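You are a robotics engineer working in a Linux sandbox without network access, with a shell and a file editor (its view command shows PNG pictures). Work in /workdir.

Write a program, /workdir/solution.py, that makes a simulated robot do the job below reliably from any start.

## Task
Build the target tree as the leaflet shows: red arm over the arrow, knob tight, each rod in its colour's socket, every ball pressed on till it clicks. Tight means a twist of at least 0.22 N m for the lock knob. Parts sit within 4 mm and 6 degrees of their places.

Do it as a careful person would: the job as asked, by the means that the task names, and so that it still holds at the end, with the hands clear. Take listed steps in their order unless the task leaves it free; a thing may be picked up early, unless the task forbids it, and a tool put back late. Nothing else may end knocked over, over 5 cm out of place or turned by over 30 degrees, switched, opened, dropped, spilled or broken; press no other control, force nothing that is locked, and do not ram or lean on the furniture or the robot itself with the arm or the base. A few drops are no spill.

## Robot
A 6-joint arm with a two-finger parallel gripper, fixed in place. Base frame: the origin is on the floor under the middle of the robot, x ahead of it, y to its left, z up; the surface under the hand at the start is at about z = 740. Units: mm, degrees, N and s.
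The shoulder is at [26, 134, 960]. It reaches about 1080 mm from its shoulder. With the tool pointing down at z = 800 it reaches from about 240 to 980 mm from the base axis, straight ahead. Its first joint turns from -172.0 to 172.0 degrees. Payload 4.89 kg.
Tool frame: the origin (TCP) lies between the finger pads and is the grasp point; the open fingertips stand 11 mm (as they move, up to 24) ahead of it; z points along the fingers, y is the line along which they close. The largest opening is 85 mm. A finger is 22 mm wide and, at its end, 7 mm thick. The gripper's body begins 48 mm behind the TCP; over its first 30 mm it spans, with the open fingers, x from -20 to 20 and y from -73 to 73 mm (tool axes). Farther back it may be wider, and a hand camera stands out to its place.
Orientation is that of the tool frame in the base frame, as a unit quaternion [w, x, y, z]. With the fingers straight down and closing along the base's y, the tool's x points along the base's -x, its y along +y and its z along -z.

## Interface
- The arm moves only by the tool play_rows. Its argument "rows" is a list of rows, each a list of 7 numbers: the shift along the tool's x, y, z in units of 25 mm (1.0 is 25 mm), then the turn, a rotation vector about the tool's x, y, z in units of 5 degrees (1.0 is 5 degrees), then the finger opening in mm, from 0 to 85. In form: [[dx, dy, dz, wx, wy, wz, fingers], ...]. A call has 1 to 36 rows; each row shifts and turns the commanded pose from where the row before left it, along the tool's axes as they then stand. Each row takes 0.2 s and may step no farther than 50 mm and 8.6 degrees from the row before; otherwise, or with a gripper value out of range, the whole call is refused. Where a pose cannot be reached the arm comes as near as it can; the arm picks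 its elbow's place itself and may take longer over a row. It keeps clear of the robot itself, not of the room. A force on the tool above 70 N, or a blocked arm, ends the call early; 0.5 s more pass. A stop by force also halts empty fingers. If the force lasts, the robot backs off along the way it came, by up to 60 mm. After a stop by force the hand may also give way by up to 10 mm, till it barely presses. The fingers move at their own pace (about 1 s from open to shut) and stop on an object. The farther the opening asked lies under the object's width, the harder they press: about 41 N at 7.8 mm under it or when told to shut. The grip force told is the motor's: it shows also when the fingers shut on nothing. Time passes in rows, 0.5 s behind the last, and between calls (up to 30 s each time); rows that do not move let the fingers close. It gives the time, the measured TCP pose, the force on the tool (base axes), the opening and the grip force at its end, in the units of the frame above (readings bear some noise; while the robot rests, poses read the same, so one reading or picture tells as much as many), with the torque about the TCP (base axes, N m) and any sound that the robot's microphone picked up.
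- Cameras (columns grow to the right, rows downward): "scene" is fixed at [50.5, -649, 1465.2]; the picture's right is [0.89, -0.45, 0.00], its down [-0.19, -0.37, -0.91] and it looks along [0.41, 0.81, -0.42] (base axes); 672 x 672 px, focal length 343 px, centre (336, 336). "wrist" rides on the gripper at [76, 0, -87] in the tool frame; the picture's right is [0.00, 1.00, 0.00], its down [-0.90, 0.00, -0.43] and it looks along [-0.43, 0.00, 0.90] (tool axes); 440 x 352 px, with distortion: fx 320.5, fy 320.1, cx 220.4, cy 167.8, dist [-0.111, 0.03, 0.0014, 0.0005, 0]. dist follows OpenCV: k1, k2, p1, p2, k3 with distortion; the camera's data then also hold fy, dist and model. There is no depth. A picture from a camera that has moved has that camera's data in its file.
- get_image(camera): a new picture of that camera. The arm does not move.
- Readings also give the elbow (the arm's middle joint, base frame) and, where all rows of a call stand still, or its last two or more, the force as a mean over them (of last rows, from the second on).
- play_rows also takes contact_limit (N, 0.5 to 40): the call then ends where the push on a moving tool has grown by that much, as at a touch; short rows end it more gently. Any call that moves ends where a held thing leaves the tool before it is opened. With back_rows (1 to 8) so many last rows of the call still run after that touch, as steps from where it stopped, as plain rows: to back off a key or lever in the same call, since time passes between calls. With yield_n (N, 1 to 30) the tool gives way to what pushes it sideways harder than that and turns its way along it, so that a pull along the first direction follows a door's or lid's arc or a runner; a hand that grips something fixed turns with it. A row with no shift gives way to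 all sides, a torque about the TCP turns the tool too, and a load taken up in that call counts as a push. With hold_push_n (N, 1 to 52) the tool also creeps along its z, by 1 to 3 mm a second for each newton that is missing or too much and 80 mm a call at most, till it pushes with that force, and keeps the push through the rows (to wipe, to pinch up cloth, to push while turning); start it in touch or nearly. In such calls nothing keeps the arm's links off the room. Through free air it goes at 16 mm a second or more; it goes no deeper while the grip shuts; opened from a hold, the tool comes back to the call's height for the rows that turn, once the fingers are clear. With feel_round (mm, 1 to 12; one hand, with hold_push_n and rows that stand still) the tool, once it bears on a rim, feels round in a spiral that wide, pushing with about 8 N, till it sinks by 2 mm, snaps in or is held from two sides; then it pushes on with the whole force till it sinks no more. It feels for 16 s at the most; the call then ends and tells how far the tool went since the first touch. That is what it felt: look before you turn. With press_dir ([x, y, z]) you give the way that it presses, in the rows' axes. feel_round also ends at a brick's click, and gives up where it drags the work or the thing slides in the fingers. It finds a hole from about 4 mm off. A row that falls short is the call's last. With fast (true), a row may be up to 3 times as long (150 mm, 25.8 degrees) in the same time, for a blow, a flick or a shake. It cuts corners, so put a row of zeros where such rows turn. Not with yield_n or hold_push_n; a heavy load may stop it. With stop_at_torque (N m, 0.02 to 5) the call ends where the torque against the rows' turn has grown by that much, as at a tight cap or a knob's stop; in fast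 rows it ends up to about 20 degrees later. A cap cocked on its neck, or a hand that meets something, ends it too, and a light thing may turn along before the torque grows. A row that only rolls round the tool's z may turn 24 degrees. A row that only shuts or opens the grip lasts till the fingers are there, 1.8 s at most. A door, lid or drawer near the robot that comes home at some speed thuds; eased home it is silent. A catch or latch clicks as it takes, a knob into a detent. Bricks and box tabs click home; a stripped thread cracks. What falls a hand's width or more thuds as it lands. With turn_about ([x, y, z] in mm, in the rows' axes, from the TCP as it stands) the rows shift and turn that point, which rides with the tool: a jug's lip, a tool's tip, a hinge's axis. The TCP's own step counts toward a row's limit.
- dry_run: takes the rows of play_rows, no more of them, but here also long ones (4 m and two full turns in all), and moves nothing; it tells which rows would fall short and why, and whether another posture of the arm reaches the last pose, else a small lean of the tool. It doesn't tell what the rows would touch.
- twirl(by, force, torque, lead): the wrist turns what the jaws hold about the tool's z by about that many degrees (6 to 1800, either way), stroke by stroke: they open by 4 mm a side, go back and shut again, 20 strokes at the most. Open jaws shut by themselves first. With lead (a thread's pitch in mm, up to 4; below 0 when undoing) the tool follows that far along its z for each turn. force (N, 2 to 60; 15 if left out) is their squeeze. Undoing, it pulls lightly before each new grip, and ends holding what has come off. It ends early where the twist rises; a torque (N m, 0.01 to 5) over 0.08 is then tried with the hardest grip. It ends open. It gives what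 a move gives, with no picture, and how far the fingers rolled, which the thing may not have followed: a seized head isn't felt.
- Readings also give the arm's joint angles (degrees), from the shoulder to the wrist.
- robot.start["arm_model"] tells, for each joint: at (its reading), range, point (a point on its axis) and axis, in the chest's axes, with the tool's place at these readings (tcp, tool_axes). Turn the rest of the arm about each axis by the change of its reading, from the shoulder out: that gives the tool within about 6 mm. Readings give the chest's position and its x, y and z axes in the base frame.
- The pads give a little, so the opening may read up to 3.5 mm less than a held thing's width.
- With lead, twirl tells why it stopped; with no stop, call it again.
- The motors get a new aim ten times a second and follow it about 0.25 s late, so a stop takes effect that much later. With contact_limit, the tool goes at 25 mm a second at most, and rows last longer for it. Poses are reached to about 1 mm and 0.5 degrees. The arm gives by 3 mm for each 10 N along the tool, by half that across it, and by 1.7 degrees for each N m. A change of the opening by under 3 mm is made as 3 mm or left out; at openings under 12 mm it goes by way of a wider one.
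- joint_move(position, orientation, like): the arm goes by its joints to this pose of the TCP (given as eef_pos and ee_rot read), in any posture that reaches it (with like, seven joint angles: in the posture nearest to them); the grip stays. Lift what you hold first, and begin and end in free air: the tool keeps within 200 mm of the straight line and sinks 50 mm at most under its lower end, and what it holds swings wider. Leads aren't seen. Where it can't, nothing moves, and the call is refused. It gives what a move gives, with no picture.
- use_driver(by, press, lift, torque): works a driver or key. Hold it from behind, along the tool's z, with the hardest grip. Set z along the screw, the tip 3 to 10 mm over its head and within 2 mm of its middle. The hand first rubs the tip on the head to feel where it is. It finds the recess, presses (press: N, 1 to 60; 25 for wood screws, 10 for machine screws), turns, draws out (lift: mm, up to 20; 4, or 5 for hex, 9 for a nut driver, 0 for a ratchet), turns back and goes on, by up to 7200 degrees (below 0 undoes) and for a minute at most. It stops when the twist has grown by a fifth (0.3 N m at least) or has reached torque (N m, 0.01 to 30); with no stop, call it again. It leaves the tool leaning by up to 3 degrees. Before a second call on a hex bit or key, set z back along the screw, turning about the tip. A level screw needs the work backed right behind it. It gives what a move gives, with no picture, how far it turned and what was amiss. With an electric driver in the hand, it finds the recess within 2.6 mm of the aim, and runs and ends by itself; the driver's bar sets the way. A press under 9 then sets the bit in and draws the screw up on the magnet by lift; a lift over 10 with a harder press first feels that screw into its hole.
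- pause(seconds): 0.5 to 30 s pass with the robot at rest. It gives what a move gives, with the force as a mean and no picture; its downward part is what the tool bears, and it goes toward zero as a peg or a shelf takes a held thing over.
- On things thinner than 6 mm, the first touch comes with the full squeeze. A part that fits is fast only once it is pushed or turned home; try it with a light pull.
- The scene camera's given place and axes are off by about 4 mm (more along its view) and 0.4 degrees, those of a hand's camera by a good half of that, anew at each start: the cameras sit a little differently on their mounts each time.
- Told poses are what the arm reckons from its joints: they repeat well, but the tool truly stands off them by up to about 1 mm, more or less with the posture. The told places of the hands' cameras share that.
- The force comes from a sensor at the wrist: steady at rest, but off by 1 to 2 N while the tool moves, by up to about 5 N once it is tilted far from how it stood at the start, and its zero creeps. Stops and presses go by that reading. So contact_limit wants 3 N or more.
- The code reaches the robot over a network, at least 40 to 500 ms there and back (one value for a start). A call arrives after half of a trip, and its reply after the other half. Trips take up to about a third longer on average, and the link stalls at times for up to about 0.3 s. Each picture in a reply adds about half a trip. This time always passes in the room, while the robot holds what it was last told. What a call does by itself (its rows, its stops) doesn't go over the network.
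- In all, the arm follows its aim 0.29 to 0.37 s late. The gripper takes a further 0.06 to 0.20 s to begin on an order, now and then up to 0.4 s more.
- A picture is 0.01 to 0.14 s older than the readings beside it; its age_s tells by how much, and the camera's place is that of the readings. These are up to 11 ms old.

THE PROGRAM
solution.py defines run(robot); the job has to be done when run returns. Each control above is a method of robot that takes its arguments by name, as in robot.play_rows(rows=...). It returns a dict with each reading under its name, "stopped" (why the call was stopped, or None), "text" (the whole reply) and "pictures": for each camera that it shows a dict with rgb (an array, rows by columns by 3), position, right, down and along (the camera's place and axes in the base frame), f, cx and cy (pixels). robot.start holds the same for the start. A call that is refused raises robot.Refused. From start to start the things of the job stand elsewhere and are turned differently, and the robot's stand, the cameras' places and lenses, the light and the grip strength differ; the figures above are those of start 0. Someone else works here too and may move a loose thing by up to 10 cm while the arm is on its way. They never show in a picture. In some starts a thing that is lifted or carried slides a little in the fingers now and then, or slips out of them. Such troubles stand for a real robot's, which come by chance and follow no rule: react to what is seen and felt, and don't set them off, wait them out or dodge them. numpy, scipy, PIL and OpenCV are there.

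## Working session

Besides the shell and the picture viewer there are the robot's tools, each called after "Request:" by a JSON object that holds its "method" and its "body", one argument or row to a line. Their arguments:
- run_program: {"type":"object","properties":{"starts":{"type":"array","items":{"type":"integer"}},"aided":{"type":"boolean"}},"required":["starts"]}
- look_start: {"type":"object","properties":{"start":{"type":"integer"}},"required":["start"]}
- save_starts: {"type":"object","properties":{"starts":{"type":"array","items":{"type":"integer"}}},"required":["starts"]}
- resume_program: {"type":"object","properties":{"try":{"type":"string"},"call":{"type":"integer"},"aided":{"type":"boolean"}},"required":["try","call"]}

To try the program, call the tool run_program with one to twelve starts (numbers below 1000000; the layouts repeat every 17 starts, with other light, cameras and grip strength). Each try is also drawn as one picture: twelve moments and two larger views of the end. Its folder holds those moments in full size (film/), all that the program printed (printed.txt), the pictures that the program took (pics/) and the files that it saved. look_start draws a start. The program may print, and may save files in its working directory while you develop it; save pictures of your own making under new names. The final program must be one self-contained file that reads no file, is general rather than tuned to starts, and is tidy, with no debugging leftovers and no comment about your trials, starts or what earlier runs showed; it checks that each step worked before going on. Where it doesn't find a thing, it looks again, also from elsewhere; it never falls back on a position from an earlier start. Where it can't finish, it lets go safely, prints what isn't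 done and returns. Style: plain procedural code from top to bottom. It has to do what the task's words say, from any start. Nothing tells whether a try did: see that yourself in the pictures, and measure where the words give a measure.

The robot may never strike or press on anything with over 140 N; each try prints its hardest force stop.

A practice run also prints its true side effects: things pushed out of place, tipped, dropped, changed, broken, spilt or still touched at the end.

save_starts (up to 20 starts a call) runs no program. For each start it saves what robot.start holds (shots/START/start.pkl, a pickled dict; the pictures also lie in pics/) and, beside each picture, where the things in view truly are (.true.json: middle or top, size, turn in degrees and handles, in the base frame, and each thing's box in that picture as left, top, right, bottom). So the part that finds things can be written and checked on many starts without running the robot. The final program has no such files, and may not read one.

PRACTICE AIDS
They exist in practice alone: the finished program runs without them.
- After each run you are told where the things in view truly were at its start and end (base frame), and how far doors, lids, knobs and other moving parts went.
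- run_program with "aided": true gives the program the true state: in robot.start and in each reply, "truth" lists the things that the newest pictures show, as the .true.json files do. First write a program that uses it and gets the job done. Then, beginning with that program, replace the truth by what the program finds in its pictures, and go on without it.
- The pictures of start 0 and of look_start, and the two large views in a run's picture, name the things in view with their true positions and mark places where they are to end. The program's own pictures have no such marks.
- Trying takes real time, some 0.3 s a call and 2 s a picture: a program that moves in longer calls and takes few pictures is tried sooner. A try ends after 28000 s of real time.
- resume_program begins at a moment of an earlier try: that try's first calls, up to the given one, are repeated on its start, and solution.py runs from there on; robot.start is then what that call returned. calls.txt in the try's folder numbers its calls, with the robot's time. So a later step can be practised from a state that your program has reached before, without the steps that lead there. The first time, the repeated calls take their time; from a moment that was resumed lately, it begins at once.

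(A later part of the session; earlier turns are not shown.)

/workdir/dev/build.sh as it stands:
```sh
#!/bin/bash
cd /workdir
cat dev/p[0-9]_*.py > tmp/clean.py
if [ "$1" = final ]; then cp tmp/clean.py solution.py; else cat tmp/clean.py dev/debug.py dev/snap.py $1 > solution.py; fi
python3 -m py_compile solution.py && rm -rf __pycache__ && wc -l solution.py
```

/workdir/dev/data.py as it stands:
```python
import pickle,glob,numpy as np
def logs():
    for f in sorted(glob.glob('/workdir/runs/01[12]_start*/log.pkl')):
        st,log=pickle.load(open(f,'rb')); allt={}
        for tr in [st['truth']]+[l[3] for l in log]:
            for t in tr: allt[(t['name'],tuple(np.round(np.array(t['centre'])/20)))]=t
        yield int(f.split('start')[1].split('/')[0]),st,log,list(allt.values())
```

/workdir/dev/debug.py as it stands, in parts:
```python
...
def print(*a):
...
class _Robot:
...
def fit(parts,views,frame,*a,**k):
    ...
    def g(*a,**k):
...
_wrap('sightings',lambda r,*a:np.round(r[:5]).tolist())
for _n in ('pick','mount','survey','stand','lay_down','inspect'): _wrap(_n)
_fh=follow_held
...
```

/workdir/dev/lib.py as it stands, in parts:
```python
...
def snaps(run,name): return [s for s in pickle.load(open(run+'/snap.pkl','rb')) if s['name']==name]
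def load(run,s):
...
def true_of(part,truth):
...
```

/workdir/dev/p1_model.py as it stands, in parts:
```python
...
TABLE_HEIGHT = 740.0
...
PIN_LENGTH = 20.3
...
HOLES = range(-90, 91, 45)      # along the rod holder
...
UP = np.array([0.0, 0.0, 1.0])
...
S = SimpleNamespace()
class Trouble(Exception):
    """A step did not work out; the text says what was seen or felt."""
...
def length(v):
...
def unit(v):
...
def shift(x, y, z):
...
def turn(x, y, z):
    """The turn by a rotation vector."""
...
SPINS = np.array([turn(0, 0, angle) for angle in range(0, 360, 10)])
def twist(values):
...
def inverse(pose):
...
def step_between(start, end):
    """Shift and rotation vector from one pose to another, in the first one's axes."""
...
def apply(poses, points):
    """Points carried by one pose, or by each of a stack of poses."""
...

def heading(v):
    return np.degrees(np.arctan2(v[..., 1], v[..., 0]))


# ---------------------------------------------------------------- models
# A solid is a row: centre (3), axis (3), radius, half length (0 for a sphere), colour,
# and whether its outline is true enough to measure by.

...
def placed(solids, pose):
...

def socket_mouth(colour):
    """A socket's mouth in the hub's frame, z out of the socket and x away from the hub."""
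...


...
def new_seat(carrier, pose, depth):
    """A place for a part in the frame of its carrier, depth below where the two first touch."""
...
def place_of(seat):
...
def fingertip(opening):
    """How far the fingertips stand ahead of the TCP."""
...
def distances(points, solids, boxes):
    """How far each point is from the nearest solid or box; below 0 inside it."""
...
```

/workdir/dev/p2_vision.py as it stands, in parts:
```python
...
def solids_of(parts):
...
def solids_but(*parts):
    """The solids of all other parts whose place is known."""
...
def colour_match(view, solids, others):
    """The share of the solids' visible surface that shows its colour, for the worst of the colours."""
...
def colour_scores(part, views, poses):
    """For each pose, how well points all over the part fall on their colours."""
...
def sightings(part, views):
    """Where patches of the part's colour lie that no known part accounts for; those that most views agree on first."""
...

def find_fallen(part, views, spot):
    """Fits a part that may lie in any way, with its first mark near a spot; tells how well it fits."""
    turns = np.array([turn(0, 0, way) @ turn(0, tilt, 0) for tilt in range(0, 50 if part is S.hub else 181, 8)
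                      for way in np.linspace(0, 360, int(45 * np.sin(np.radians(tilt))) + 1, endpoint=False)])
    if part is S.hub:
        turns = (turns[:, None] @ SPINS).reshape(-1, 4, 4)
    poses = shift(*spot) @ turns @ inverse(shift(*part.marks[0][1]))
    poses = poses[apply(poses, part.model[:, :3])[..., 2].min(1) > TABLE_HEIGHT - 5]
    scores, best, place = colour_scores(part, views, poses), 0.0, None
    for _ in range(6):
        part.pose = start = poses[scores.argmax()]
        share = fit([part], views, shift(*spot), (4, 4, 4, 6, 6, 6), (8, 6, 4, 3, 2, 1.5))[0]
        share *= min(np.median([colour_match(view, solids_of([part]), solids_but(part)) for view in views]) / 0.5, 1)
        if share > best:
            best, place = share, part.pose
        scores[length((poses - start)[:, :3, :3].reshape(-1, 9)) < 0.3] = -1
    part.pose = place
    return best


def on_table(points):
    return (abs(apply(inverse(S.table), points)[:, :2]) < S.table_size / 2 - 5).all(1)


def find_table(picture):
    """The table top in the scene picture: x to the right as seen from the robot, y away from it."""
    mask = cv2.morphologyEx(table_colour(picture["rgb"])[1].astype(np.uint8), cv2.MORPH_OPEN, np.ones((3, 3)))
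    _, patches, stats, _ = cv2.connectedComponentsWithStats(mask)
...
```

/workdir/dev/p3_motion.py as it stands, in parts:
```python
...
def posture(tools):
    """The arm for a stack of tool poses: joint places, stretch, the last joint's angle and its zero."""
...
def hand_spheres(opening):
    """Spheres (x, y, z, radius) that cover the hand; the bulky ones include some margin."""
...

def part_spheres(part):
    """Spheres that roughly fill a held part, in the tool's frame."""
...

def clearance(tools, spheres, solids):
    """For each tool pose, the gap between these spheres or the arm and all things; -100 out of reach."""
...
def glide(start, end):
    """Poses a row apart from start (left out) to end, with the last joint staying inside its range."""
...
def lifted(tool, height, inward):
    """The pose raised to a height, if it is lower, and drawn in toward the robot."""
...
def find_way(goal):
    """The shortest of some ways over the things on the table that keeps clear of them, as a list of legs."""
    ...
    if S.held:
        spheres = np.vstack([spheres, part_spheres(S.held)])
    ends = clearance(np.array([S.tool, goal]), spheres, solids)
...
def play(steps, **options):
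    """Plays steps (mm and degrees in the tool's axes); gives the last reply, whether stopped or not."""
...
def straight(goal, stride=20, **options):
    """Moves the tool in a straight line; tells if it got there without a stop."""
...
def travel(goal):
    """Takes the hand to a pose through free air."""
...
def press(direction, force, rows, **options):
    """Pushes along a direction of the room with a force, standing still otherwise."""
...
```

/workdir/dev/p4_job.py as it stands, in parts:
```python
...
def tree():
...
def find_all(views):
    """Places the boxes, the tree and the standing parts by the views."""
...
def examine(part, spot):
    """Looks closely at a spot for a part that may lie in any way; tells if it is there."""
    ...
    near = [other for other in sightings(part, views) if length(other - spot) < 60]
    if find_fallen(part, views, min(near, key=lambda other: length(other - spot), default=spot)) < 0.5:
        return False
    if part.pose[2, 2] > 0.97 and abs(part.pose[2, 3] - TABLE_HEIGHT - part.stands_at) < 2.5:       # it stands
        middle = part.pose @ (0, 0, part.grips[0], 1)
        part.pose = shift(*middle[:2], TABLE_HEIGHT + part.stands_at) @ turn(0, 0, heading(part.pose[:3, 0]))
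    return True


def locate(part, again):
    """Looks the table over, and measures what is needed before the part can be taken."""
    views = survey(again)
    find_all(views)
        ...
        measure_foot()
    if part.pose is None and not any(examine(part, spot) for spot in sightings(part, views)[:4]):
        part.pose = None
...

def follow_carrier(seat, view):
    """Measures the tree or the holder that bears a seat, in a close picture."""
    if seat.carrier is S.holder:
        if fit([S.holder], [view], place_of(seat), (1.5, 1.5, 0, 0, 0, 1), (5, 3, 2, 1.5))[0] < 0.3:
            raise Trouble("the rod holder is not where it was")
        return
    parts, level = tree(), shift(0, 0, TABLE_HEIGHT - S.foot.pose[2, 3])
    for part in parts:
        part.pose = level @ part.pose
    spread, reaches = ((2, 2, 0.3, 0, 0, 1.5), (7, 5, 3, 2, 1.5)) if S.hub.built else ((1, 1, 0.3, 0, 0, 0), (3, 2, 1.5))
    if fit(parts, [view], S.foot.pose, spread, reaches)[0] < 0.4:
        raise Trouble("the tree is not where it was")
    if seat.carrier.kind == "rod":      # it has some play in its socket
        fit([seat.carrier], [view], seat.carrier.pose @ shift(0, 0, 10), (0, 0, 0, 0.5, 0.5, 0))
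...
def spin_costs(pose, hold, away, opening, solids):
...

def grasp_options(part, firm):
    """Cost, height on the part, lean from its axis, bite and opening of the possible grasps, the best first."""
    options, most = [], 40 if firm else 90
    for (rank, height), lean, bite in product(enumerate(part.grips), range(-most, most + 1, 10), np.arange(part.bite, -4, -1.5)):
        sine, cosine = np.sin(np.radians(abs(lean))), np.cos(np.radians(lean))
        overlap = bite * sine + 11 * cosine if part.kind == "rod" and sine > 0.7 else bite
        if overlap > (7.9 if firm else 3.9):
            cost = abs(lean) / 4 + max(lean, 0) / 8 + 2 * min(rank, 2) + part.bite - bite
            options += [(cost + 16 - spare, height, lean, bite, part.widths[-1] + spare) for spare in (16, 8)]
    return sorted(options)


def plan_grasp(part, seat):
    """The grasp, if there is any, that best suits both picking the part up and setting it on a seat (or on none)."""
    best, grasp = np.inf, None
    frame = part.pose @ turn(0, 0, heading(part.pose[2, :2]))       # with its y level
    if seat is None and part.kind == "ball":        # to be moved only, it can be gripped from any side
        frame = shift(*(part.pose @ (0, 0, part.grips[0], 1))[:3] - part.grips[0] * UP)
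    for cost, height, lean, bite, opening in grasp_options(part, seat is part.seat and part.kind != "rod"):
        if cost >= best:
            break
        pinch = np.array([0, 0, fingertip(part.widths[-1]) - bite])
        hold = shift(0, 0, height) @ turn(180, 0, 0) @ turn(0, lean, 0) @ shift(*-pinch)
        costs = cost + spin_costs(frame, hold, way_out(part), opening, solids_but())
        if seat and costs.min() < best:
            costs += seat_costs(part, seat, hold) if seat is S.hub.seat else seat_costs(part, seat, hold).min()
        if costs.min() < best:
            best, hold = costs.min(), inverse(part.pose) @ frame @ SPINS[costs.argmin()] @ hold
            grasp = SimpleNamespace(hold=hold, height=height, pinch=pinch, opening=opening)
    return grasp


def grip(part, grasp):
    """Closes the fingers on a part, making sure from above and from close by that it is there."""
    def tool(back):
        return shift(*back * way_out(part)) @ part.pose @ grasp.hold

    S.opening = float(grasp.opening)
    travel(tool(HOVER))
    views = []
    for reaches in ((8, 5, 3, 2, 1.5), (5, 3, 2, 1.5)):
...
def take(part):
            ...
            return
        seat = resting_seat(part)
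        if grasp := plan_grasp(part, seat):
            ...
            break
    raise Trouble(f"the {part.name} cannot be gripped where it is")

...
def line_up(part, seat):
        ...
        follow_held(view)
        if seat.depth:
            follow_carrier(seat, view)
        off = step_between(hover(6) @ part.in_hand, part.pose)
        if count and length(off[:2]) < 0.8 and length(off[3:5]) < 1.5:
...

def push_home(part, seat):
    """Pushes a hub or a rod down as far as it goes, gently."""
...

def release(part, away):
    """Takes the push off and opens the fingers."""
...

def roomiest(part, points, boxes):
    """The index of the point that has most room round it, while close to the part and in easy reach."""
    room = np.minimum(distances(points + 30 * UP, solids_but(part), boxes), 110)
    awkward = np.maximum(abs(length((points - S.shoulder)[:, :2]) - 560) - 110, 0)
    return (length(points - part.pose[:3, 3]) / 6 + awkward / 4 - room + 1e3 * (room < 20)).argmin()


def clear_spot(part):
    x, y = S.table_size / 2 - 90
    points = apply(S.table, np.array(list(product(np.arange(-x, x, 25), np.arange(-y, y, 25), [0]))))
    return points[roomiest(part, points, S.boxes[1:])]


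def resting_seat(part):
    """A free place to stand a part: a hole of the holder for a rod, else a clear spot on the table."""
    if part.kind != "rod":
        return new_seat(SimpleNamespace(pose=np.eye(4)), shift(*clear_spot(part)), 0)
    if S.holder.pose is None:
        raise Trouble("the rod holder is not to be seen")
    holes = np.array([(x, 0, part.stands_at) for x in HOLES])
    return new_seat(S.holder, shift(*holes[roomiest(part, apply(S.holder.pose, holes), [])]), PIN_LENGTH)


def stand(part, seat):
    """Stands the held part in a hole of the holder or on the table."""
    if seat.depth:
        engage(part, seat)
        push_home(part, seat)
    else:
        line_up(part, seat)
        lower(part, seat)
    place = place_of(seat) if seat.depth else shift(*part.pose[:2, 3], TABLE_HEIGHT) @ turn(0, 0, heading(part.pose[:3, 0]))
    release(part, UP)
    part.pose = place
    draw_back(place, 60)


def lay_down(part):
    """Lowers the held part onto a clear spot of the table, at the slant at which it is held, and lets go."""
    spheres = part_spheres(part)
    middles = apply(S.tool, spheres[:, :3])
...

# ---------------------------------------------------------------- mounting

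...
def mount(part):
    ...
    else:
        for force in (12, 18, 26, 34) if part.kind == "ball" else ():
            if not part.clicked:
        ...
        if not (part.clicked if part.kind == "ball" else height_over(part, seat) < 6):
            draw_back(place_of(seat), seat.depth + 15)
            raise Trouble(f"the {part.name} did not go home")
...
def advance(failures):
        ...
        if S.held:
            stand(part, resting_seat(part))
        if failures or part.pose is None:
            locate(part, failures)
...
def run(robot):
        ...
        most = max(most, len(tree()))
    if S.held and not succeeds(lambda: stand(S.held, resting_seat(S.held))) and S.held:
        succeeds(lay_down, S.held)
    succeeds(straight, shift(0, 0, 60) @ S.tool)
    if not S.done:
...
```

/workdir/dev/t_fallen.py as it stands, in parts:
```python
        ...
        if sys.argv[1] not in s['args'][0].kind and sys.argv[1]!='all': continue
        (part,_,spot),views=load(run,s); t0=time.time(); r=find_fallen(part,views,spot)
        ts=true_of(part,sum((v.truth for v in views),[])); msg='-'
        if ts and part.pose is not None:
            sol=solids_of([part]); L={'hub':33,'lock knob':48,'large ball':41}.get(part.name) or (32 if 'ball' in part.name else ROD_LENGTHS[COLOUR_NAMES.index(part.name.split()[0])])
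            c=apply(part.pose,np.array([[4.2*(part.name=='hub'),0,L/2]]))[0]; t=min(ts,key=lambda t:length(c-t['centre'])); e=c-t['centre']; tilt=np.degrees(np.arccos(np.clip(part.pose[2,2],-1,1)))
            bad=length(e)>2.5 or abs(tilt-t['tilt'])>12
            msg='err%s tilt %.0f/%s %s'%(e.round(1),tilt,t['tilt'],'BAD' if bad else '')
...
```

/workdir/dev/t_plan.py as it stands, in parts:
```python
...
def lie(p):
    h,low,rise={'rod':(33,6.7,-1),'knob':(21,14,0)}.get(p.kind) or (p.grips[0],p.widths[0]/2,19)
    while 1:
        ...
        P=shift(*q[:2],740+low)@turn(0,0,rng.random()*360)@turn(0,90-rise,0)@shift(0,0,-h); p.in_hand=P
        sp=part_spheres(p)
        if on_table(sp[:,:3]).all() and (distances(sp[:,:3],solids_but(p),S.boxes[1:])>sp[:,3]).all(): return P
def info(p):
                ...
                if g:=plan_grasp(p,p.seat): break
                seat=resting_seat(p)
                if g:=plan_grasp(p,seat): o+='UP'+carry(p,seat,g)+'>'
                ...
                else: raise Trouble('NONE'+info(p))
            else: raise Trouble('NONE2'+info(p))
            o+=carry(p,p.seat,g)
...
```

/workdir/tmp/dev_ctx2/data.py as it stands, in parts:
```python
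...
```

View /workdir/tmp/m.png

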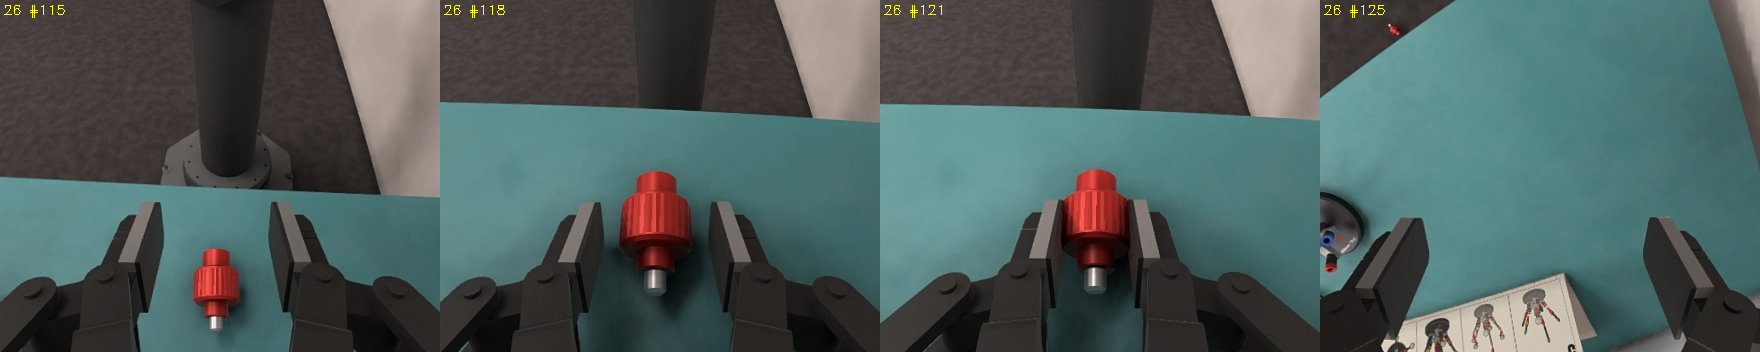

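```bash
cd /workdir && cp -r dev tmp/dev_ctx4 && python3 - <<'E'
def sub(f,a,b):
    s=open(f).read(); assert s.count(a)==1,(f,a,s.count(a)); open(f,'w').write(s.replace(a,b))
def between(f,a,b,new):
    s=open(f).read(); i=s.index(a); j=s.index(b,i); open(f,'w').write(s[:i]+new+s[j:])
m,v,mo,j=('dev/p1_model.py','dev/p2_vision.py','dev/p3_motion.py','dev/p4_job.py')
sub(m,'''def socket_mouth(colour):''','''def filling(solids):
    """Spheres (x, y, z, radius) that roughly fill the solids."""
    spheres = []
    for solid in solids:
        span = max(solid[7] - solid[6] / 2, 0)
        spheres += [np.r_[solid[:3] + step * solid[3:6], solid[6]]
                    for step in np.linspace(-span, span, int(np.ceil(span / solid[6])) + 1)]
    return np.array(spheres)


def socket_mouth(colour):''')
sub(m,'''def heading(v):
    return np.degrees(np.arctan2(v[..., 1], v[..., 0]))
''','''def heading(v):
    return np.degrees(np.arctan2(v[..., 1], v[..., 0]))


def angle_between(u, v):
    return np.degrees(np.arccos(np.clip(u @ v, -1, 1)))
''')
between(mo,'def part_spheres','def clearance','')
sub(mo,'part_spheres(S.held)','filling(placed(S.held.model, S.held.in_hand))')
between(v,'def find_fallen','def on_table','''def find_fallen(part, views, spot):
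    """Fits a part that may stand or lie in any way, with its first mark near a spot; tells how well it fits."""
    turns = np.array([turn(0, 0, way) @ turn(0, tilt, 0) for tilt in range(0, 50 if part is S.hub else 181, 8)
                      for way in np.linspace(0, 360, int(45 * np.sin(np.radians(tilt))) + 1, endpoint=False)])
    if part is S.hub:
        turns = (turns[:, None] @ SPINS).reshape(-1, 4, 4)
    mark, spheres, others = part.marks[0][1], filling(part.model), solids_but(part)
    poses = shift(*spot) @ turns @ inverse(shift(*mark))
    least = spheres[:, 3] / 2 - 2 - length(spheres[:, :3] - mark) / 12
    scores = colour_scores(part, views, poses)
    scores *= [(distances(apply(pose, spheres[:, :3]), others, S.boxes) > least).all() for pose in poses]
    starts = [] if part is S.hub else [shift(*spot[:2], TABLE_HEIGHT + part.stands_at)]
    for _ in range(8):
        if scores.max() > 0:
            starts.append(poses[scores.argmax()])
            scores[length((poses - starts[-1])[:, :3, :3].reshape(-1, 9)) < 0.3] = 0
    best, merit, place = 0.0, 0.0, None
    for part.pose in starts:
        share, count = fit([part], views, shift(*spot), (4, 4, 4, 6, 6, 6), (8, 6, 4, 3, 2, 1.5))
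        share *= min(np.median([colour_match(view, solids_of([part]), others) for view in views]) / 0.5, 1)
        if (share - 0.4) * count > best:
            best, merit, place = (share - 0.4) * count, share, part.pose
    part.pose = place
    return merit


''')
between(j,'    if part.pose[2, 2] > 0.97 and','def locate','''    middle = part.pose @ (0, 0, part.grips[0], 1)
    upright = part.pose[2, 2] > (0.75 if part.kind == "ball" else 0.97)      # a standing ball hides its collar
    if upright and abs(middle[2] - part.grips[0] - TABLE_HEIGHT - part.stands_at) < 2.5:
        part.pose = shift(*middle[:2], TABLE_HEIGHT + part.stands_at) @ turn(0, 0, heading(part.pose[:3, 0]))
    return True


''')
sub(j,'''    if find_fallen(part, views, min(near, key=lambda other: length(other - spot), default=spot)) < 0.5:
        return False''','''    if find_fallen(part, views, min(near, key=lambda other: length(other - spot), default=spot)) < 0.5:
        part.pose = None
        return False''')
between(j,'    if part.pose is None and not any(examine','def follow_carrier','''    for other in S.parts:
        if other.pose is None and (S.spilt or other is part):
            any(examine(other, spot) for spot in sightings(other, views)[:4])
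    if part.pose is None:
        raise Trouble(f"the {part.name} is not to be seen")


''')
between(j,'def follow_carrier','    if seat.carrier.kind == "rod"','''def follow_carrier(seat, view):
    """Measures the tree or the holder that bears a seat, as far as a close picture shows it."""
    if seat.carrier is S.holder:
        fit([S.holder], [view], place_of(seat), (1.5, 1.5, 0, 0, 0, 1), (5, 3, 2, 1.5))
        return
    parts, level = tree(), shift(0, 0, TABLE_HEIGHT - S.foot.pose[2, 3])
    for part in parts:
        part.pose = level @ part.pose
    spread, reaches = ((2, 2, 0.3, 0, 0, 1.5), (7, 5, 3, 2, 1.5)) if S.hub.built else ((1, 1, 0.3, 0, 0, 0), (3, 2, 1.5))
    share, count = fit(parts, [view], S.foot.pose, spread, reaches)
    if share < 0.4 and count > 30:
        raise Trouble("the tree is not where it was")
''')
between(j,'def grasp_options','def grip','''def grasp_options(part, firm):
    """Cost, height on the part, lean from its axis, pinch point and opening of the possible grasps, the best first."""
    options, most = [], 40 if firm else 90
    openings = {part.widths[-1] + 16, part.widths[-1] + 8, part.widths[0] + 8}
    for (rank, height), lean, bite, aside in product(enumerate(part.grips), range(-most, most + 1, 10),
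                                                     np.arange(part.bite, -4, -1.5), (0, -4, 4) if part.kind == "ball" else (0,)):
        sine, cosine = np.sin(np.radians(abs(lean))), np.cos(np.radians(lean))
        overlap = bite * sine + 11 * cosine if part.kind == "rod" and sine > 0.7 else bite
        if overlap > (7.9 if firm else 3.9):
            cost = abs(lean) / 4 + max(lean, 0) / 8 + 2 * min(rank, 2) + part.bite - bite + 2 * abs(aside)
            cost += 20 * (abs(lean) > 50 and part.kind != "rod")        # too far over to stand it up
            options += [(cost + max(openings) - opening, height, lean, (aside, 0, fingertip(part.widths[-1]) - bite), opening)
                        for opening in openings]
    return sorted(options)


def plan_grasp(part, seat):
    """The grasp, if there is any, that best suits both picking the part up and setting it on a seat (or on none)."""
    best, grasp, axis = np.inf, None, part.pose[:3, 2]
    any_side = seat is None and part.kind == "ball"
    if any_side:
        frame = shift(*(part.pose @ (0, 0, part.grips[0], 1))[:3] - part.grips[0] * UP)
    else:
        frame = part.pose @ turn(0, 0, heading(part.pose[2, :2]))       # with its y level
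    for cost, height, lean, pinch, opening in grasp_options(part, seat is part.seat and part.kind != "rod"):
        if cost >= best:
            break
        hold = shift(0, 0, height) @ turn(180, 0, 0) @ turn(0, lean, 0) @ inverse(shift(*pinch))
        costs = cost + spin_costs(frame, hold, way_out(part), opening, solids_but())
        if any_side:        # with the collar clear of the pads, and as far away from the hand as may be
            tools = frame @ SPINS @ hold
            costs += np.where(abs(tools[:, :3, 1] @ axis) < 0.5, angle_between(tools[:, :3, 2], -axis), np.inf)
        if seat and costs.min() < best:
            costs += seat_costs(part, seat, hold) if seat is S.hub.seat else seat_costs(part, seat, hold).min()
        if costs.min() < best:
            best, hold = costs.min(), inverse(part.pose) @ frame @ SPINS[costs.argmin()] @ hold
            grasp = SimpleNamespace(hold=hold, height=height, pinch=pinch, opening=opening)
    return grasp


''')
between(j,'        seat = resting_seat(part)','    raise Trouble(f"the {part.name} cannot','''        hole = free_hole(part)
        if not (grasp := hole and plan_grasp(part, hole) or plan_grasp(part, None)):
            break
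        pick(part, grasp)
        put_down(part)
''')
sub(j,'''        if seat.depth:
            follow_carrier(seat, view)
''','''        follow_carrier(seat, view)
''')
between(j,'def push_home','def release','''def wiggle(seat):
    """Circles and turns the held part a little while pressing it lightly onto its seat."""
    place = place_of(seat)
    poses = [place @ twist((1.3 * np.sin(a / 4) * np.cos(a), 1.3 * np.sin(a / 4) * np.sin(a), 0, 0, 0, 2 * np.sin(a / 2)))
             @ inverse(place) @ S.tool for a in np.linspace(0, 4 * np.pi, 21)]
    play([step_between(a, b) for a, b in zip(poses, poses[1:])], hold_push_n=5,
         press_dir=(-place[:3, 2] @ S.tool[:3, :3]).tolist())


def push_home(part, seat):
    """Pushes a hub or a rod down as far as it goes, gently; tells if that is home."""
    for _ in range(5):
        if height_over(part, seat) > 2:
            lower(part, seat)
        before = height_over(part, seat)
        press(-place_of(seat)[:3, 2], 8, 6)
        height = height_over(part, seat)
        if height < 2 or before - 1 < height < 6:
            return True
        if before - 1 < height:
            wiggle(seat)
    return False


def click_home(ball):
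    """Presses a ball harder and harder till it clicks; tells if it did."""
    for force in (12, 18, 26, 34):
        if not ball.clicked:
            press(-place_of(ball.seat)[:3, 2], force, 8)
    return ball.clicked


''')
between(j,'def roomiest','# ---------------------------------------------------------------- mounting','''def roomiest(part, points, boxes):
    """The index of the point that has most room round it, while close to the part, in easy reach and far from the edge."""
    room = np.minimum(distances(points + 30 * UP, solids_but(part), boxes), 110)
    awkward = np.maximum(abs(length((points - S.shoulder)[:, :2]) - 560) - 110, 0)
    outside = np.maximum(abs(apply(inverse(S.table), points)[:, :2]) - S.table_size / 2 + 220, 0).sum(1)
    return (length(points - part.pose[:3, 3]) / 6 + (awkward + outside) / 4 - room + 1e3 * (room < 20)).argmin()


def free_hole(part):
    """For a rod, a seat in the holder."""
    if part.kind != "rod" or S.holder.pose is None:
        return None
    holes = np.array([(x, 0, part.stands_at) for x in HOLES])
    return new_seat(S.holder, shift(*holes[roomiest(part, apply(S.holder.pose, holes), [])]), PIN_LENGTH)


def over_clear_spot(part):
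    """The tool's pose that sets the held part on a clear spot of the table: a rod flat, others as upright as may be."""
    x, y = S.table_size / 2 - 90
    points = apply(S.table, np.array(list(product(np.arange(-x, x, 25), np.arange(-y, y, 25), [0]))))
    spot = shift(*points[roomiest(part, points, S.boxes[1:])])
    tilt, hinge = angle_between(part.pose[:3, 2], UP), unit(np.cross(part.pose[:3, 2], UP))
    for slant in (90, tilt) if part.kind == "rod" else (0, 15, 70, 90, 110, tilt):
        tool = turn(*hinge * (tilt - slant)) @ S.tool
        solids = placed(part.model, tool @ part.in_hand)
        lows = solids[:, 2] - solids[:, 7] * abs(solids[:, 5]) - solids[:, 6] * np.sqrt(abs(1 - solids[:, 5] ** 2))
        hold = inverse(shift(*solids[:, :2].mean(0), lows.min())) @ tool
        costs = spin_costs(spot, shift(0, 0, 1) @ hold, UP, part.widths[-1] + 10, solids_but(part))
        if costs.min() < np.inf:
            break
    return spot @ SPINS[costs.argmin()] @ hold


def put_down(part):
    """Stands a held rod in the holder, if it can go there. Else it sets the held part on the table."""
    hole = free_hole(part)
    if hole and seat_costs(part, hole, inverse(part.in_hand)).min() < np.inf:
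        engage(part, hole)
        push_home(part, hole)
    else:
        travel(shift(0, 0, 25) @ over_clear_spot(part))
        straight(shift(0, 0, -40) @ S.tool, stride=3, contact_limit=4)
    release(part, UP)
    S.spilt = True
    draw_back(np.eye(4), 60)


''')
between(j,'''        for force in (12, 18, 26, 34) if part''','''            draw_back(place_of(seat), seat.depth + 15)''','''        if not (click_home(part) if part.kind == "ball" else push_home(part, seat)):
''')
sub(j,'''            stand(part, resting_seat(part))
''','''            put_down(part)
''')
sub(j,'''    if S.held and not succeeds(lambda: stand(S.held, resting_seat(S.held))) and S.held:
        succeeds(lay_down, S.held)
''','''    for _ in range(2):
        if S.held and not succeeds(put_down, S.held):
            S.holder.pose = None
''')
sub('dev/debug.py',"('pick','mount','survey','stand','lay_down','inspect')","('pick','mount','survey','put_down','wiggle','inspect')")
E
dev/build.sh; OMP_NUM_THREADS=1 python3 dev/t_fallen.py all runs/016_start2[5-9] runs/016_start30
```

```text
1488 solution.py
.25 136 large ball 0.94 err[-1.1  0.4 -0.6] tilt 20/0 BAD 0.5s
....................25 637 ball for the blue  0.93 err[-0.6  0.  -0.1] tilt 15/0 BAD 0.5s
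25 675 ball for the blue  0.91 err[-1.1  0.3 -0.1] tilt 19/0 BAD 0.5s
.....26 145 lock knob 0.00 - 0.1s
26 189 lock knob 0.00 - 0.1s
.....27 207 large ball 0.96 err[-0.6  0.8 -0.6] tilt 12/0 BAD 0.5s
................27 648 ball for the orang 0.96 err[2.1 1.  0.5] tilt 37/0 BAD 0.5s
.......28 187 large ball 0.99 err[-2.8  1.  -1.6] tilt 0/70 BAD 0.5s
28 218 large ball 0.88 err[-4.5  3.2 -0.1] tilt 55/70 BAD 0.5s
.............30 88 lock knob 0.52 err[ 7.  -4.1  0.5] tilt 81/90 BAD 0.7s
.30 117 lock knob 0.00 - 0.2s
..
```

```bash
cd /workdir && cat > dev/ed.py <<'E'
def sub(f,a,b):
    s=open(f).read(); assert s.count(a)==1,(f,a,s.count(a)); open(f,'w').write(s.replace(a,b))
def between(f,a,b,new):
    s=open(f).read(); i=s.index(a); j=s.index(b,i); open(f,'w').write(s[:i]+new+s[j:])
m,v,mo,j=('dev/p1_model.py','dev/p2_vision.py','dev/p3_motion.py','dev/p4_job.py')
E
python3 - <<'E'
exec(open('dev/ed.py').read())
between(v,'    for _ in range(8):\n        if scores','    part.pose = place\n    return merit','''    axes = poses[:, :3, 0 if part is S.hub else 2]
    while len(starts) < 20 and scores.max() > 0:
        starts.append(poses[scores.argmax()])
        scores[length(axes - axes[scores.argmax()]) < 0.35] = 0
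    best, merit, place = 0.0, 0.0, None
    for part.pose in starts:
        share, count = fit([part], views, shift(*spot), (4, 4, 4, 6, 6, 6), (8, 6, 4, 3, 2, 1.5))
        share *= min(np.median([colour_match(view, solids_of([part]), others) for view in views]) / 0.5, 1)
        over_table = apply(part.pose, spheres[:, :3])[:, 2] - TABLE_HEIGHT
        if (share - 0.4) * count > best and (over_table > spheres[:, 3] / 2 - 1.5).all():
            best, merit, place = (share - 0.4) * count, share, part.pose
''')
between(j,'    middle = part.pose @ (0, 0, part.grips[0], 1)\n    upright','    return True\n','''    if part.kind == "ball":     # a standing ball hides its collar, but there is a gap under it
        middle = apply(part.pose, part.model[:1, :3])
        if distances(middle - (part.model[0, 6] + 3.5) * UP, solids_but(part), S.boxes)[0] > 0:
            part.pose = shift(*middle[0] - part.model[0, :3])
''')
sub('dev/t_fallen.py',"r=find_fallen(part,views,spot)\n","""r=find_fallen(part,views,spot)
        if part.kind=='ball' and part.pose is not None:
            middle = apply(part.pose, part.model[:1, :3])
            if distances(middle - (part.model[0, 6] + 3.5) * UP, solids_but(part), S.boxes)[0] > 0: part.pose = shift(*middle[0] - part.model[0, :3])
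""")
sub('dev/t_fallen.py',"t['tilt'])>12","t['tilt'])>5")
E
OMP_NUM_THREADS=1 python3 dev/t_fallen.py all runs/016_start2[5-9] runs/016_start30
```

```text
.............................26 145 lock knob 0.00 - 0.2s
26 189 lock knob 0.00 - 0.2s
...............................................30 117 lock knob 0.00 - 0.2s
..
```

```bash
cd /workdir && cat > dev/t_survey.py <<'E'
exec(open('/workdir/dev/lib.py').read())
# python3 dev/t_survey.py RUNS: is every loose part found or sighted in each survey with something lying?
for run in sys.argv[1:]:
    seen=set()
    for s in snaps(run,'find_all'):
        _,views=load(run,s)
        tr={(t['name'],tuple(np.round(np.array(t['centre'])/6))):t for v in views for t in v.truth}.values()
        lying=[t for t in tr if t['tilt']>35 and t['centre'][2]>700 and 'leaflet' not in t['name']]
        key=tuple(sorted((t['name'],round(t['centre'][0]/20),round(t['centre'][1]/20)) for t in lying))
        if not lying or key in seen: continue
        seen.add(key); find_all(views); out=[]
        for t in lying:
            ps=[p for p in S.parts if not p.built and true_of(p,[t])]
            if not ps: continue
            c=np.array(t['centre']); mid=lambda p:apply(p.pose,p.model[:,:3]).mean(0)
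            d=[length((mid(p)-c)[:2]) for p in ps if p.pose is not None]
            if d and min(d)<20: out.append('%s as standing %.0f'%(t['name'],min(d))); continue
            miss=[p for p in ps if p.pose is None]
            if not miss: out.append(t['name']+' FALSE FIND '+str([p.pose[:3,3].round() for p in ps])); continue
            ss=sightings(miss[0],views); r=[i for i,q in enumerate(ss) if length(q-c)<(45 if 'rod' in t['name'] else 20)]
            out.append('%s %s sighting %s of %d'%(t['name'],t['centre'],r[0] if r else 'NONE',len(ss)))
        print(run[-2:],s['n'],out,flush=True)
E
export OMP_NUM_THREADS=1; python3 dev/t_survey.py runs/016_start2[568] > tmp/a.txt & python3 dev/t_survey.py runs/016_start2[79] runs/016_start30; wait; cat tmp/a.txt
```

```text
27 80 ['lock knob [500.0, 653.0, 754.0] sighting 0 of 3']
27 178 ['large target ball as standing 6']
27 294 ['blue target rod [585.0, 414.0, 754.0] sighting 0 of 1']
27 615 ['target ball FALSE FIND [array([605., 270., 740.]), array([873., 105., 740.]), array([1011.,  227.,  740.])]']
27 642 ['target ball FALSE FIND [array([604., 270., 740.]), array([872., 106., 740.]), array([1011.,  228.,  740.])]']
29 232 ['large target ball as standing 8']
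29 323 ['blue target rod [735.0, 404.0, 747.0] sighting 0 of 1']
30 82 ['lock knob [520.0, 1160.0, 754.0] sighting 0 of 2']
25 168 ['large target ball as standing 7']
25 335 ['blue target rod [654.0, 293.0, 757.0] sighting 0 of 1']
25 574 []
25 669 ['target ball FALSE FIND [array([419., 411., 740.]), array([690.,  96., 740.])]']
25 734 ['target ball FALSE FIND [array([934., 341., 740.])]', 'target ball FALSE FIND [array([934., 341., 740.])]']
26 81 ['lock knob [477.0, 363.0, 754.0] sighting 0 of 2']
28 85 ['lock knob [565.0, 515.0, 754.0] sighting 0 of 2']
28 181 ['large target ball as standing 2']
28 295 ['large target ball as standing 6']
```

```bash
cd /workdir && python3 - <<'E'
exec(open('dev/ed.py').read())
t='dev/t_plan.py'
s=open(t).read().replace('part_spheres(p)','filling(placed(p.model,p.in_hand))'); open(t,'w').write(s)
sub(t,"or (p.grips[0],p.widths[0]/2,19)","or (p.grips[0],p.widths[0]/2,19 if rng.random()<0.7 else rng.uniform(-80,19))")
between(t,"                seat=resting_seat(p)","            else: raise Trouble('NONE2'","""                seat=free_hole(p)
                if seat and (g:=plan_grasp(p,seat)): o+='UP'+carry(p,seat,g)+'>'
                elif g:=plan_grasp(p,None):
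                    S.opening=g.opening; S.held=None; find_way(shift(*HOVER*way_out(p))@p.pose@g.hold); t1=angle_between(p.pose[:3,2],UP)
                    S.tool=shift(0,0,40)@p.pose@g.hold; p.in_hand=inverse(g.hold); S.held=p; p.pose=S.tool@p.in_hand; S.reading={'opening':p.widths[-1]}
                    T=over_clear_spot(p); find_way(shift(0,0,25)@T); p.pose=T@p.in_hand; t2=angle_between(p.pose[:3,2],UP); S.held=None; S.tool=shift(0,0,60)@T
                    if t2<16: p.pose=shift(*p.pose[:2,3],740)
                    o+='MOVE%.0f-%.0f>'%(t1,t2)
                else: raise Trouble('NONE'+info(p))
""")
E
export OMP_NUM_THREADS=1; timeout 560 python3 dev/t_plan.py 1 17 18 19 20 21 22 23 24 > tmp/a.txt & timeout 560 python3 dev/t_plan.py 2 25 26 28 29 31 32 33 21 22; wait; cat tmp/a.txt
```

```text
21 hu:0,b10,c0 lo:MOVE90-15>0,b10,c1 la:MOVE151-151>MOVE151-151>MOVE151-151>MOVE151-151>NONE2[LEAF 140 BH 102 RH 76 PARTS 69 REACH 687 DIR 33] gr:-50,b-3,c0,h77 bl:80,b3,c0,h62 or:NONE[LEAF 234 BH 58 RH 102 PARTS 7 REACH 543 DIR 41] ye:60,b-2,c0,h59 re:NONE[LEAF 160 BH 131 RH 114 PARTS 30 REACH 681 DIR 131] ba:MOVE71-70>-20,b9,c0 ba:MOVE71-0>0,b15,c0 ba:-40,b9,c0 ba:MOVE104-0>0,b15,c0 ba:NO CLEAR WAY WAS FOUND FOR THE HAND 119s
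22 hu:-0,b10,c0 lo:MOVE90-70>MOVE70-0>0,b10,c1 la:-30,b12,c0 gr:-60,b-2,c0,h77 bl:-60,b-2,c0,h41 or:-50,b-3,c0,h62 ye:MOVE91-90>-60,b-2,c4,h39 re:-60,b-2,c2,h39 ba:MOVE159-70>30,b9,c0 ba:-10,b10,c0 ba:-20,b9,c0 ba:MOVE71-70>-20,b9,c0 ba:NO CLEAR WAY WAS FOUND FOR THE HAND 40s
25 hu:0,b10,c0 lo:NONE[LEAF 158 BH 232 RH 240 PARTS 2 REACH 657 DIR 40] la:-40,b12,c0 gr:-60,b-2,c0,h77 bl:NO CLEAR WAY WAS FOUND FOR THE HAND or:MOVE91-90>-50,b-3,c0,h47 ye:NONE[LEAF 122 BH 57 RH 38 PARTS 54 REACH 764 DIR 170] re:MOVE91-90>-50,b-3,c0,h39 ba:MOVE98-90>-40,b9,c0 ba:-20,b9,c0 ba:-20,b9,c0 ba:MOVE108-110>MOVE110-15>0,b15,c0 ba:MOVE71-15>-20,b15,c0 55s
26 hu:0,b10,c0 lo:NONE[LEAF 247 BH 216 RH 245 PARTS 4 REACH 583 DIR 10] la:MOVE123-110>MOVE110-15>0,b20,c0 gr:-60,b-2,c0,h77 bl:-50,b-2,c0,h62 or:MOVE91-90>-50,b-3,c0,h47 ye:50,b-2,c1,h39 re:UP70,b2,c2,h39>0,b12,c0,h39 ba:MOVE71-0>0,b15,c0 ba:MOVE160-160>MOVE160-110>MOVE110-15>0,b15,c0 ba:MOVE71-70>MOVE70-0>0,b15,c0 ba:NO CLEAR WAY WAS FOUND FOR THE HAND ba:-20,b9,c0 96s
28 hu:-0,b10,c0 lo:MOVE90-0>0,b10,c1 la:-20,b12,c0 gr:-50,b-3,c0,h77 bl:80,b3,c1,h41 or:-50,b-3,c0,h47 ye:MOVE91-90>-50,b-3,c0,h39 re:-50,b-3,c0,h39 ba:MOVE71-0>0,b15,c0 ba:NONE[LEAF 149 BH 124 RH 145 PARTS 2 REACH 678 DIR -85] ba:THERE IS NO ROOM FOR THE HAND WHERE IT SHOULD GO ba:THERE IS NO ROOM FOR THE HAND WHERE IT SHOULD GO ba:MOVE158-158>MOVE158-110>MOVE110-15>0,b15,c0 56s
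29 hu:-0,b10,c0 lo:MOVE90-70>-10,b10,c1 la:MOVE71-70>MOVE70-70>MOVE70-15>0,b20,c0 gr:-70,b2,c2,h77 bl:-70,b2,c2,h66 or:-50,b-3,c0,h47 ye:MOVE91-90>-50,b-3,c0,h39 re:NONE[LEAF 179 BH 57 RH 51 PARTS 2 REACH 705 DIR 123] ba:40,b9,c0 ba:-10,b10,c0 ba:NO CLEAR WAY WAS FOUND FOR THE HAND ba:-30,b9,c0 ba:-20,b9,c0 52s
31 hu:-0,b10,c0 lo:MOVE90-0>-0,b10,c1 la:-40,b9,c0 gr:-60,b-2,c0,h77 bl:-60,b-2,c0,h101 or:-60,b0,c0,h47 ye:-60,b-2,c2,h39 re:MOVE91-90>-50,b-3,c0,h39 ba:MOVE111-15>-0,b15,c0 ba:MOVE71-0>0,b15,c0 ba:MOVE153-153>MOVE153-153>MOVE153-153>MOVE153-153>NONE2[LEAF 94 BH 151 RH 93 PARTS 99 REACH 840 DIR -48] ba:MOVE118-70>-40,b9,c0 ba:-20,b9,c0 61s
32 hu:-0,b10,c0 lo:MOVE90-0>0,b10,c1 la:MOVE71-15>0,b20,c0 gr:-90,b4,c3,h68 bl:50,b-3,c1,h101 or:MOVE91-90>-50,b-3,c0,h47 ye:NO CLEAR WAY WAS FOUND FOR THE HAND re:-50,b-3,c0,h39 ba:MOVE71-0>-20,b15,c0 ba:MOVE157-70>-20,b9,c0 ba:NO CLEAR WAY WAS FOUND FOR THE HAND ba:-40,b9,c0 ba:MOVE131-131>MOVE131-70>-30,b9,c0 72s
17 hu:0,b10,c0 lo:MOVE90-0>0,b10,c1 la:MOVE71-0>0,b20,c0 gr:-60,b-2,c0,h32 bl:-70,b2,c0,h62 or:MOVE91-90>-60,b-2,c0,h47 ye:NO CLEAR WAY WAS FOUND FOR THE HAND re:MOVE91-90>-50,b-3,c0,h39 ba:NONE[LEAF 171 BH 161 RH 110 PARTS 1 REACH 715 DIR -106] ba:MOVE105-15>-0,b15,c0 ba:MOVE154-154>MOVE154-70>-20,b9,c0 ba:-20,b9,c0 ba:MOVE105-90>MOVE90-90>MOVE90-90>MOVE90-90>NONE2[LEAF 201 BH 62 RH 80 PARTS 57 REACH 673 DIR 49] 89s
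18 hu:-0,b10,c0 lo:MOVE90-0>0,b10,c1 la:-20,b14,c0 gr:-60,b-2,c0,h77 bl:-70,b2,c0,h62 or:-70,b2,c0,h47 ye:NONE[LEAF 98 BH 90 RH 68 PARTS 18 REACH 775 DIR 170] re:-50,b-2,c0,h43 ba:-20,b9,c0 ba:-20,b12,c0 ba:MOVE95-90>MOVE90-70>-20,b12,c0 ba:NONE[LEAF 184 BH 121 RH 139 PARTS 16 REACH 658 DIR -28] ba:-40,b9,c0 35s
19 hu:0,b10,c0 lo:MOVE90-70>-10,b10,c1 la:MOVE71-0>-0,b20,c0 gr:-70,b2,c0,h77 bl:-50,b-3,c0,h62 or:NO CLEAR WAY WAS FOUND FOR THE HAND ye:NO CLEAR WAY WAS FOUND FOR THE HAND re:-50,b-3,c0,h39 ba:-20,b9,c0 ba:-20,b10,c0 ba:MOVE71-70>-20,b9,c0 ba:NO CLEAR WAY WAS FOUND FOR THE HAND ba:-40,b9,c0 47s
20 hu:0,b10,c0 lo:MOVE90-0>0,b10,c1 la:-30,b9,c0 gr:-90,b4,c2,h77 bl:-50,b-3,c0,h77 or:-80,b3,c5,h47 ye:-50,b-3,c0,h39 re:-50,b-3,c0,h39 ba:MOVE112-15>-0,b15,c0 ba:-40,b9,c0 ba:MOVE71-70>MOVE70-0>0,b15,c0 ba:NO CLEAR WAY WAS FOUND FOR THE HAND ba:-40,b9,c0 39s
21 hu:0,b10,c0 lo:MOVE90-70>MOVE70-0>0,b10,c1 la:MOVE134-134>MOVE134-134>MOVE134-90>MOVE90-0>NONE2[LEAF 145 BH 99 RH 75 PARTS 73 REACH 693 DIR -31] gr:-60,b-2,c0,h116 bl:-70,b2,c0,h62 or:-50,b-3,c1,h51 ye:-50,b-3,c0,h39 re:-50,b-3,c0,h39 ba:MOVE124-70>-30,b9,c0 ba:-40,b9,c0 ba:NONE[LEAF 262 BH 5 RH 64 PARTS 79 REACH 624 DIR -141] ba:-10,b10,c0 ba:MOVE95-0>-0,b15,c0 74s
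22 hu:-0,b10,c0 lo:MOVE90-0>0,b10,c1 la:-30,b12,c0 gr:-60,b-2,c0,h77 bl:-60,b-2,c0,h62 or:NONE[LEAF 116 BH 97 RH 28 PARTS 42 REACH 695 DIR 121] ye:-50,b-3,c0,h39 re:NONE[LEAF 147 BH 187 RH 179 PARTS 13 REACH 623 DIR -87] ba:MOVE71-0>0,b15,c0 ba:MOVE71-70>-10,b10,c0 ba:-20,b9,c0 ba:MOVE76-70>-40,b9,c0 ba:MOVE71-70>MOVE70-15>0,b15,c0 58s
23 hu:0,b10,c0 lo:MOVE90-70>MOVE70-0>0,b10,c1 la:-20,b12,c0 gr:50,b-3,c1,h77 bl:NONE[LEAF 10 BH 244 RH 186 PARTS 22 REACH 831 DIR 151] or:-50,b-3,c0,h47 ye:-60,b0,c3,h39 re:-60,b-2,c1,h43 ba:-20,b9,c0 ba:-20,b12,c0 ba:-40,b9,c0 ba:-20,b9,c0 ba:-40,b9,c0 27s
24 hu:-0,b10,c0 lo:NONE[LEAF 41 BH 238 RH 235 PARTS 7 REACH 786 DIR -61] la:-20,b9,c0 gr:NONE[LEAF 26 BH 76 RH 85 PARTS 15 REACH 741 DIR 43] bl:-80,b3,c3,h62 or:-60,b-2,c0,h47 ye:-50,b-3,c0,h39 re:NONE[LEAF 148 BH 79 RH 127 PARTS 5 REACH 658 DIR 19] ba:NONE[LEAF 38 BH 144 RH 79 PARTS 52 REACH 816 DIR -20] ba:MOVE71-70>MOVE70-15>0,b15,c0 ba:-40,b9,c0 ba:THERE IS NO ROOM FOR THE HAND WHERE IT SHOULD GO ba:MOVE71-0>-10,b15,c0 53s
```

```bash
cd /workdir && cat > tmp/dbg.py <<'E'
src=open('/workdir/dev/t_plan.py').read()
pre,post=src.split("for s,st,log,tr in logs():")
exec(pre)
_fw=find_way
def find_way(goal):
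    try: return _fw(goal)
    except Trouble as e:
        sp=hand_spheres(S.reading["opening"] if S.held else S.opening)
        if S.held: sp=np.vstack([sp,filling(placed(S.held.model,S.held.in_hand))])
        P=np.array([S.tool,goal]); a=posture(P)
        print('  ',e,'held',S.held and S.held.name,'ends',clearance(P,sp,solids_but(S.held)),'roll',a.roll,'stretch',a.stretch,'z',P[:,:3,2].round(2).tolist(),'pos',P[:,:3,3].round().tolist())
        low=min(P[:,2,3]); way=[S.tool,lifted(S.tool,low+170,0),lifted(goal,low+170,0),goal]
        for a,b in zip(way,way[1:]):
            g=glide(a,b); print('     ',clearance(g,sp,solids_but(S.held)).round().astype(int).tolist())
        raise
exec("for s,st,log,tr in logs():"+post)
E
export OMP_NUM_THREADS=1; timeout 560 python3 tmp/dbg.py 1 17 18 19 20 | grep "^  " > tmp/a.txt & timeout 560 python3 tmp/dbg.py 2 21 22 25 26 28 | grep "^  "; wait; cat tmp/a.txt
```

```text
   no clear way was found for the hand held None ends [39.6  12.45] roll [   2.38 -167.3 ] stretch [743.52 701.54] z [[-0.39, -0.26, -0.88], [-0.64, -0.0, -0.77]] pos [[615.0, 393.0, 967.0], [601.0, 345.0, 851.0]]
      [61, 85]
      [86, 85, 83, 82, 80, 79, 78, 77, 76, 75, 75, 74, 74, 74, 74, 73, 73, 74, 74, 75, 76, 78, 80]
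      [46, 13, -9, -1, 12]
   no clear way was found for the hand held None ends [42.46  0.38] roll [ 41.53 169.91] stretch [211.76 678.59] z [[0.6, 0.19, -0.77], [-0.43, -0.25, -0.87]] pos [[409.0, 234.0, 969.0], [624.0, 303.0, 850.0]]
      [60, 82]
      [77, 73, 71, 71, 72, 75, 80, 86, 92, 99, 107, 108, 110, 109, 102, 97, 93, 91]
      [59, 31, 14, -7, 0]
   no clear way was found for the hand held blue rod ends [21.64 33.9 ] roll [-88.04   0.24] stretch [672.94 354.03] z [[0.53, -0.39, -0.75], [0.45, 0.77, -0.44]] pos [[518.0, 617.0, 806.0], [564.0, 377.0, 936.0]]
      [22, 13, -1, 9, 43]
      [43, 43, 45, 47, 49, 51, 47, 43, 40, 38, 36, 35, 35, 36, 36, 37, 38, 39, 41, 43, 42, 42, 43, 44, 46]
      [47, 34]
   no clear way was found for the hand held None ends [39.6  2.1] roll [ 4.1  89.41] stretch [743.7  656.32] z [[-0.46, 0.11, -0.88], [0.25, -0.43, -0.87]] pos [[691.0, 334.0, 954.0], [706.0, 380.0, 851.0]]
      [66, 97]
      [98, 100, 101, 101, 101, 101, 101, 100, 100, 99, 99, 98]
      [67, 38, 21, 1, 2]
   there is no room for the hand where it should go held None ends [133.71  -0.71] roll [16.14 85.28] stretch [777.65 459.55] z [[0.0, -0.01, -1.0], [0.0, 0.87, -0.5]] pos [[325.0, 753.0, 1080.0], [624.0, 320.0, 846.0]]
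      [134]
      [159, 184, 210, 236, 255, 236, 217, 200, 184, 169, 156, 145, 136, 128, 122, 120, 117, 109, 104, 103, 105, 111, 120]
      [89, 58, 31, 8, -1]
   there is no room for the hand where it should go held None ends [133.71  -0.82] roll [ 16.14 148.98] stretch [777.65 758.95] z [[0.0, -0.01, -1.0], [-0.22, -0.6, -0.77]] pos [[325.0, 753.0, 1080.0], [642.0, 406.0, 850.0]]
      [134]
      [156, 178, 198, 217, 229, 242, 231, 216, 202, 189, 178, 166, 148, 134, 123, 113, 108, 109, 111, 111, 116]
      [88, 63, 34, 11, -1]
   no clear way was found for the hand held yellow rod ends [12.58 33.9 ] roll [13.73 -3.9 ] stretch [714.7  465.08] z [[-0.66, -0.03, -0.75], [0.26, 0.54, -0.8]] pos [[590.0, 394.0, 807.0], [601.0, 419.0, 919.0]]
      [0, -2, 12, 32, 61]
      [59, 57, 54, 53, 49, 44, 40, 38, 37, 38, 41, 45, 50]
      [46, 34]
   no clear way was found for the hand held orange rod ends [ 5.93 12.26] roll [ 57.38 -28.  ] stretch [562.29 795.11] z [[0.01, -0.01, -1.0], [0.29, -0.96, 0.0]] pos [[644.0, 330.0, 806.0], [603.0, 421.0, 887.0]]
      [4, 13, 30, 52, 69]
      [69, 69, 70, 69, 68, 67, 66, 65, 64, 64, 63, 63, 63, 64, 65, 67, 69, 72, 75, 79, 81, 79, 77, 75, 75, 75, 76, 78, 80, 75, 70, 65, 60, 56, 52]
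      [39, 26, 12]
   no clear way was found for the hand held yellow rod ends [18.68 27.02] roll [153.45 -13.25] stretch [686.23 494.39] z [[-0.2, -0.3, -0.93], [-0.44, 0.89, -0.15]] pos [[628.0, 414.0, 808.0], [484.0, 290.0, 883.0]]
      [9, 7, 5, 35, 68]
      [67, 67, 67, 65, 60, 55, 52, 49, 47, 47, 47, 44, 42, 41, 40, 41, 43, 46, 50, 54, 59, 64, 69]
      [52, 39, 27]
   no clear way was found for the hand held ball for the blue rod ends [6.36 8.22] roll [-114.13  -53.  ] stretch [542.64 555.95] z [[-0.0, -0.0, -1.0], [0.0, 0.02, -1.0]] pos [[635.0, 303.0, 806.0], [644.0, 323.0, 791.0]]
      [7, 12, 28, 43]
      [44, 45, 47, 48, 49, 50, 51, 53, 55]
      [43, 28, 19, 13, 8]
   no clear way was found for the hand held None ends [39.6   8.15] roll [-5.63 -5.6 ] stretch [457.38 800.35] z [[-0.04, 0.47, -0.88], [-0.54, -0.38, -0.75]] pos [[533.0, 324.0, 954.0], [632.0, 430.0, 851.0]]
      [64, 94]
      [92, 92, 95, 100, 106, 115, 120, -100, -100]
      [-100, -100, -100, -1, 8]
```

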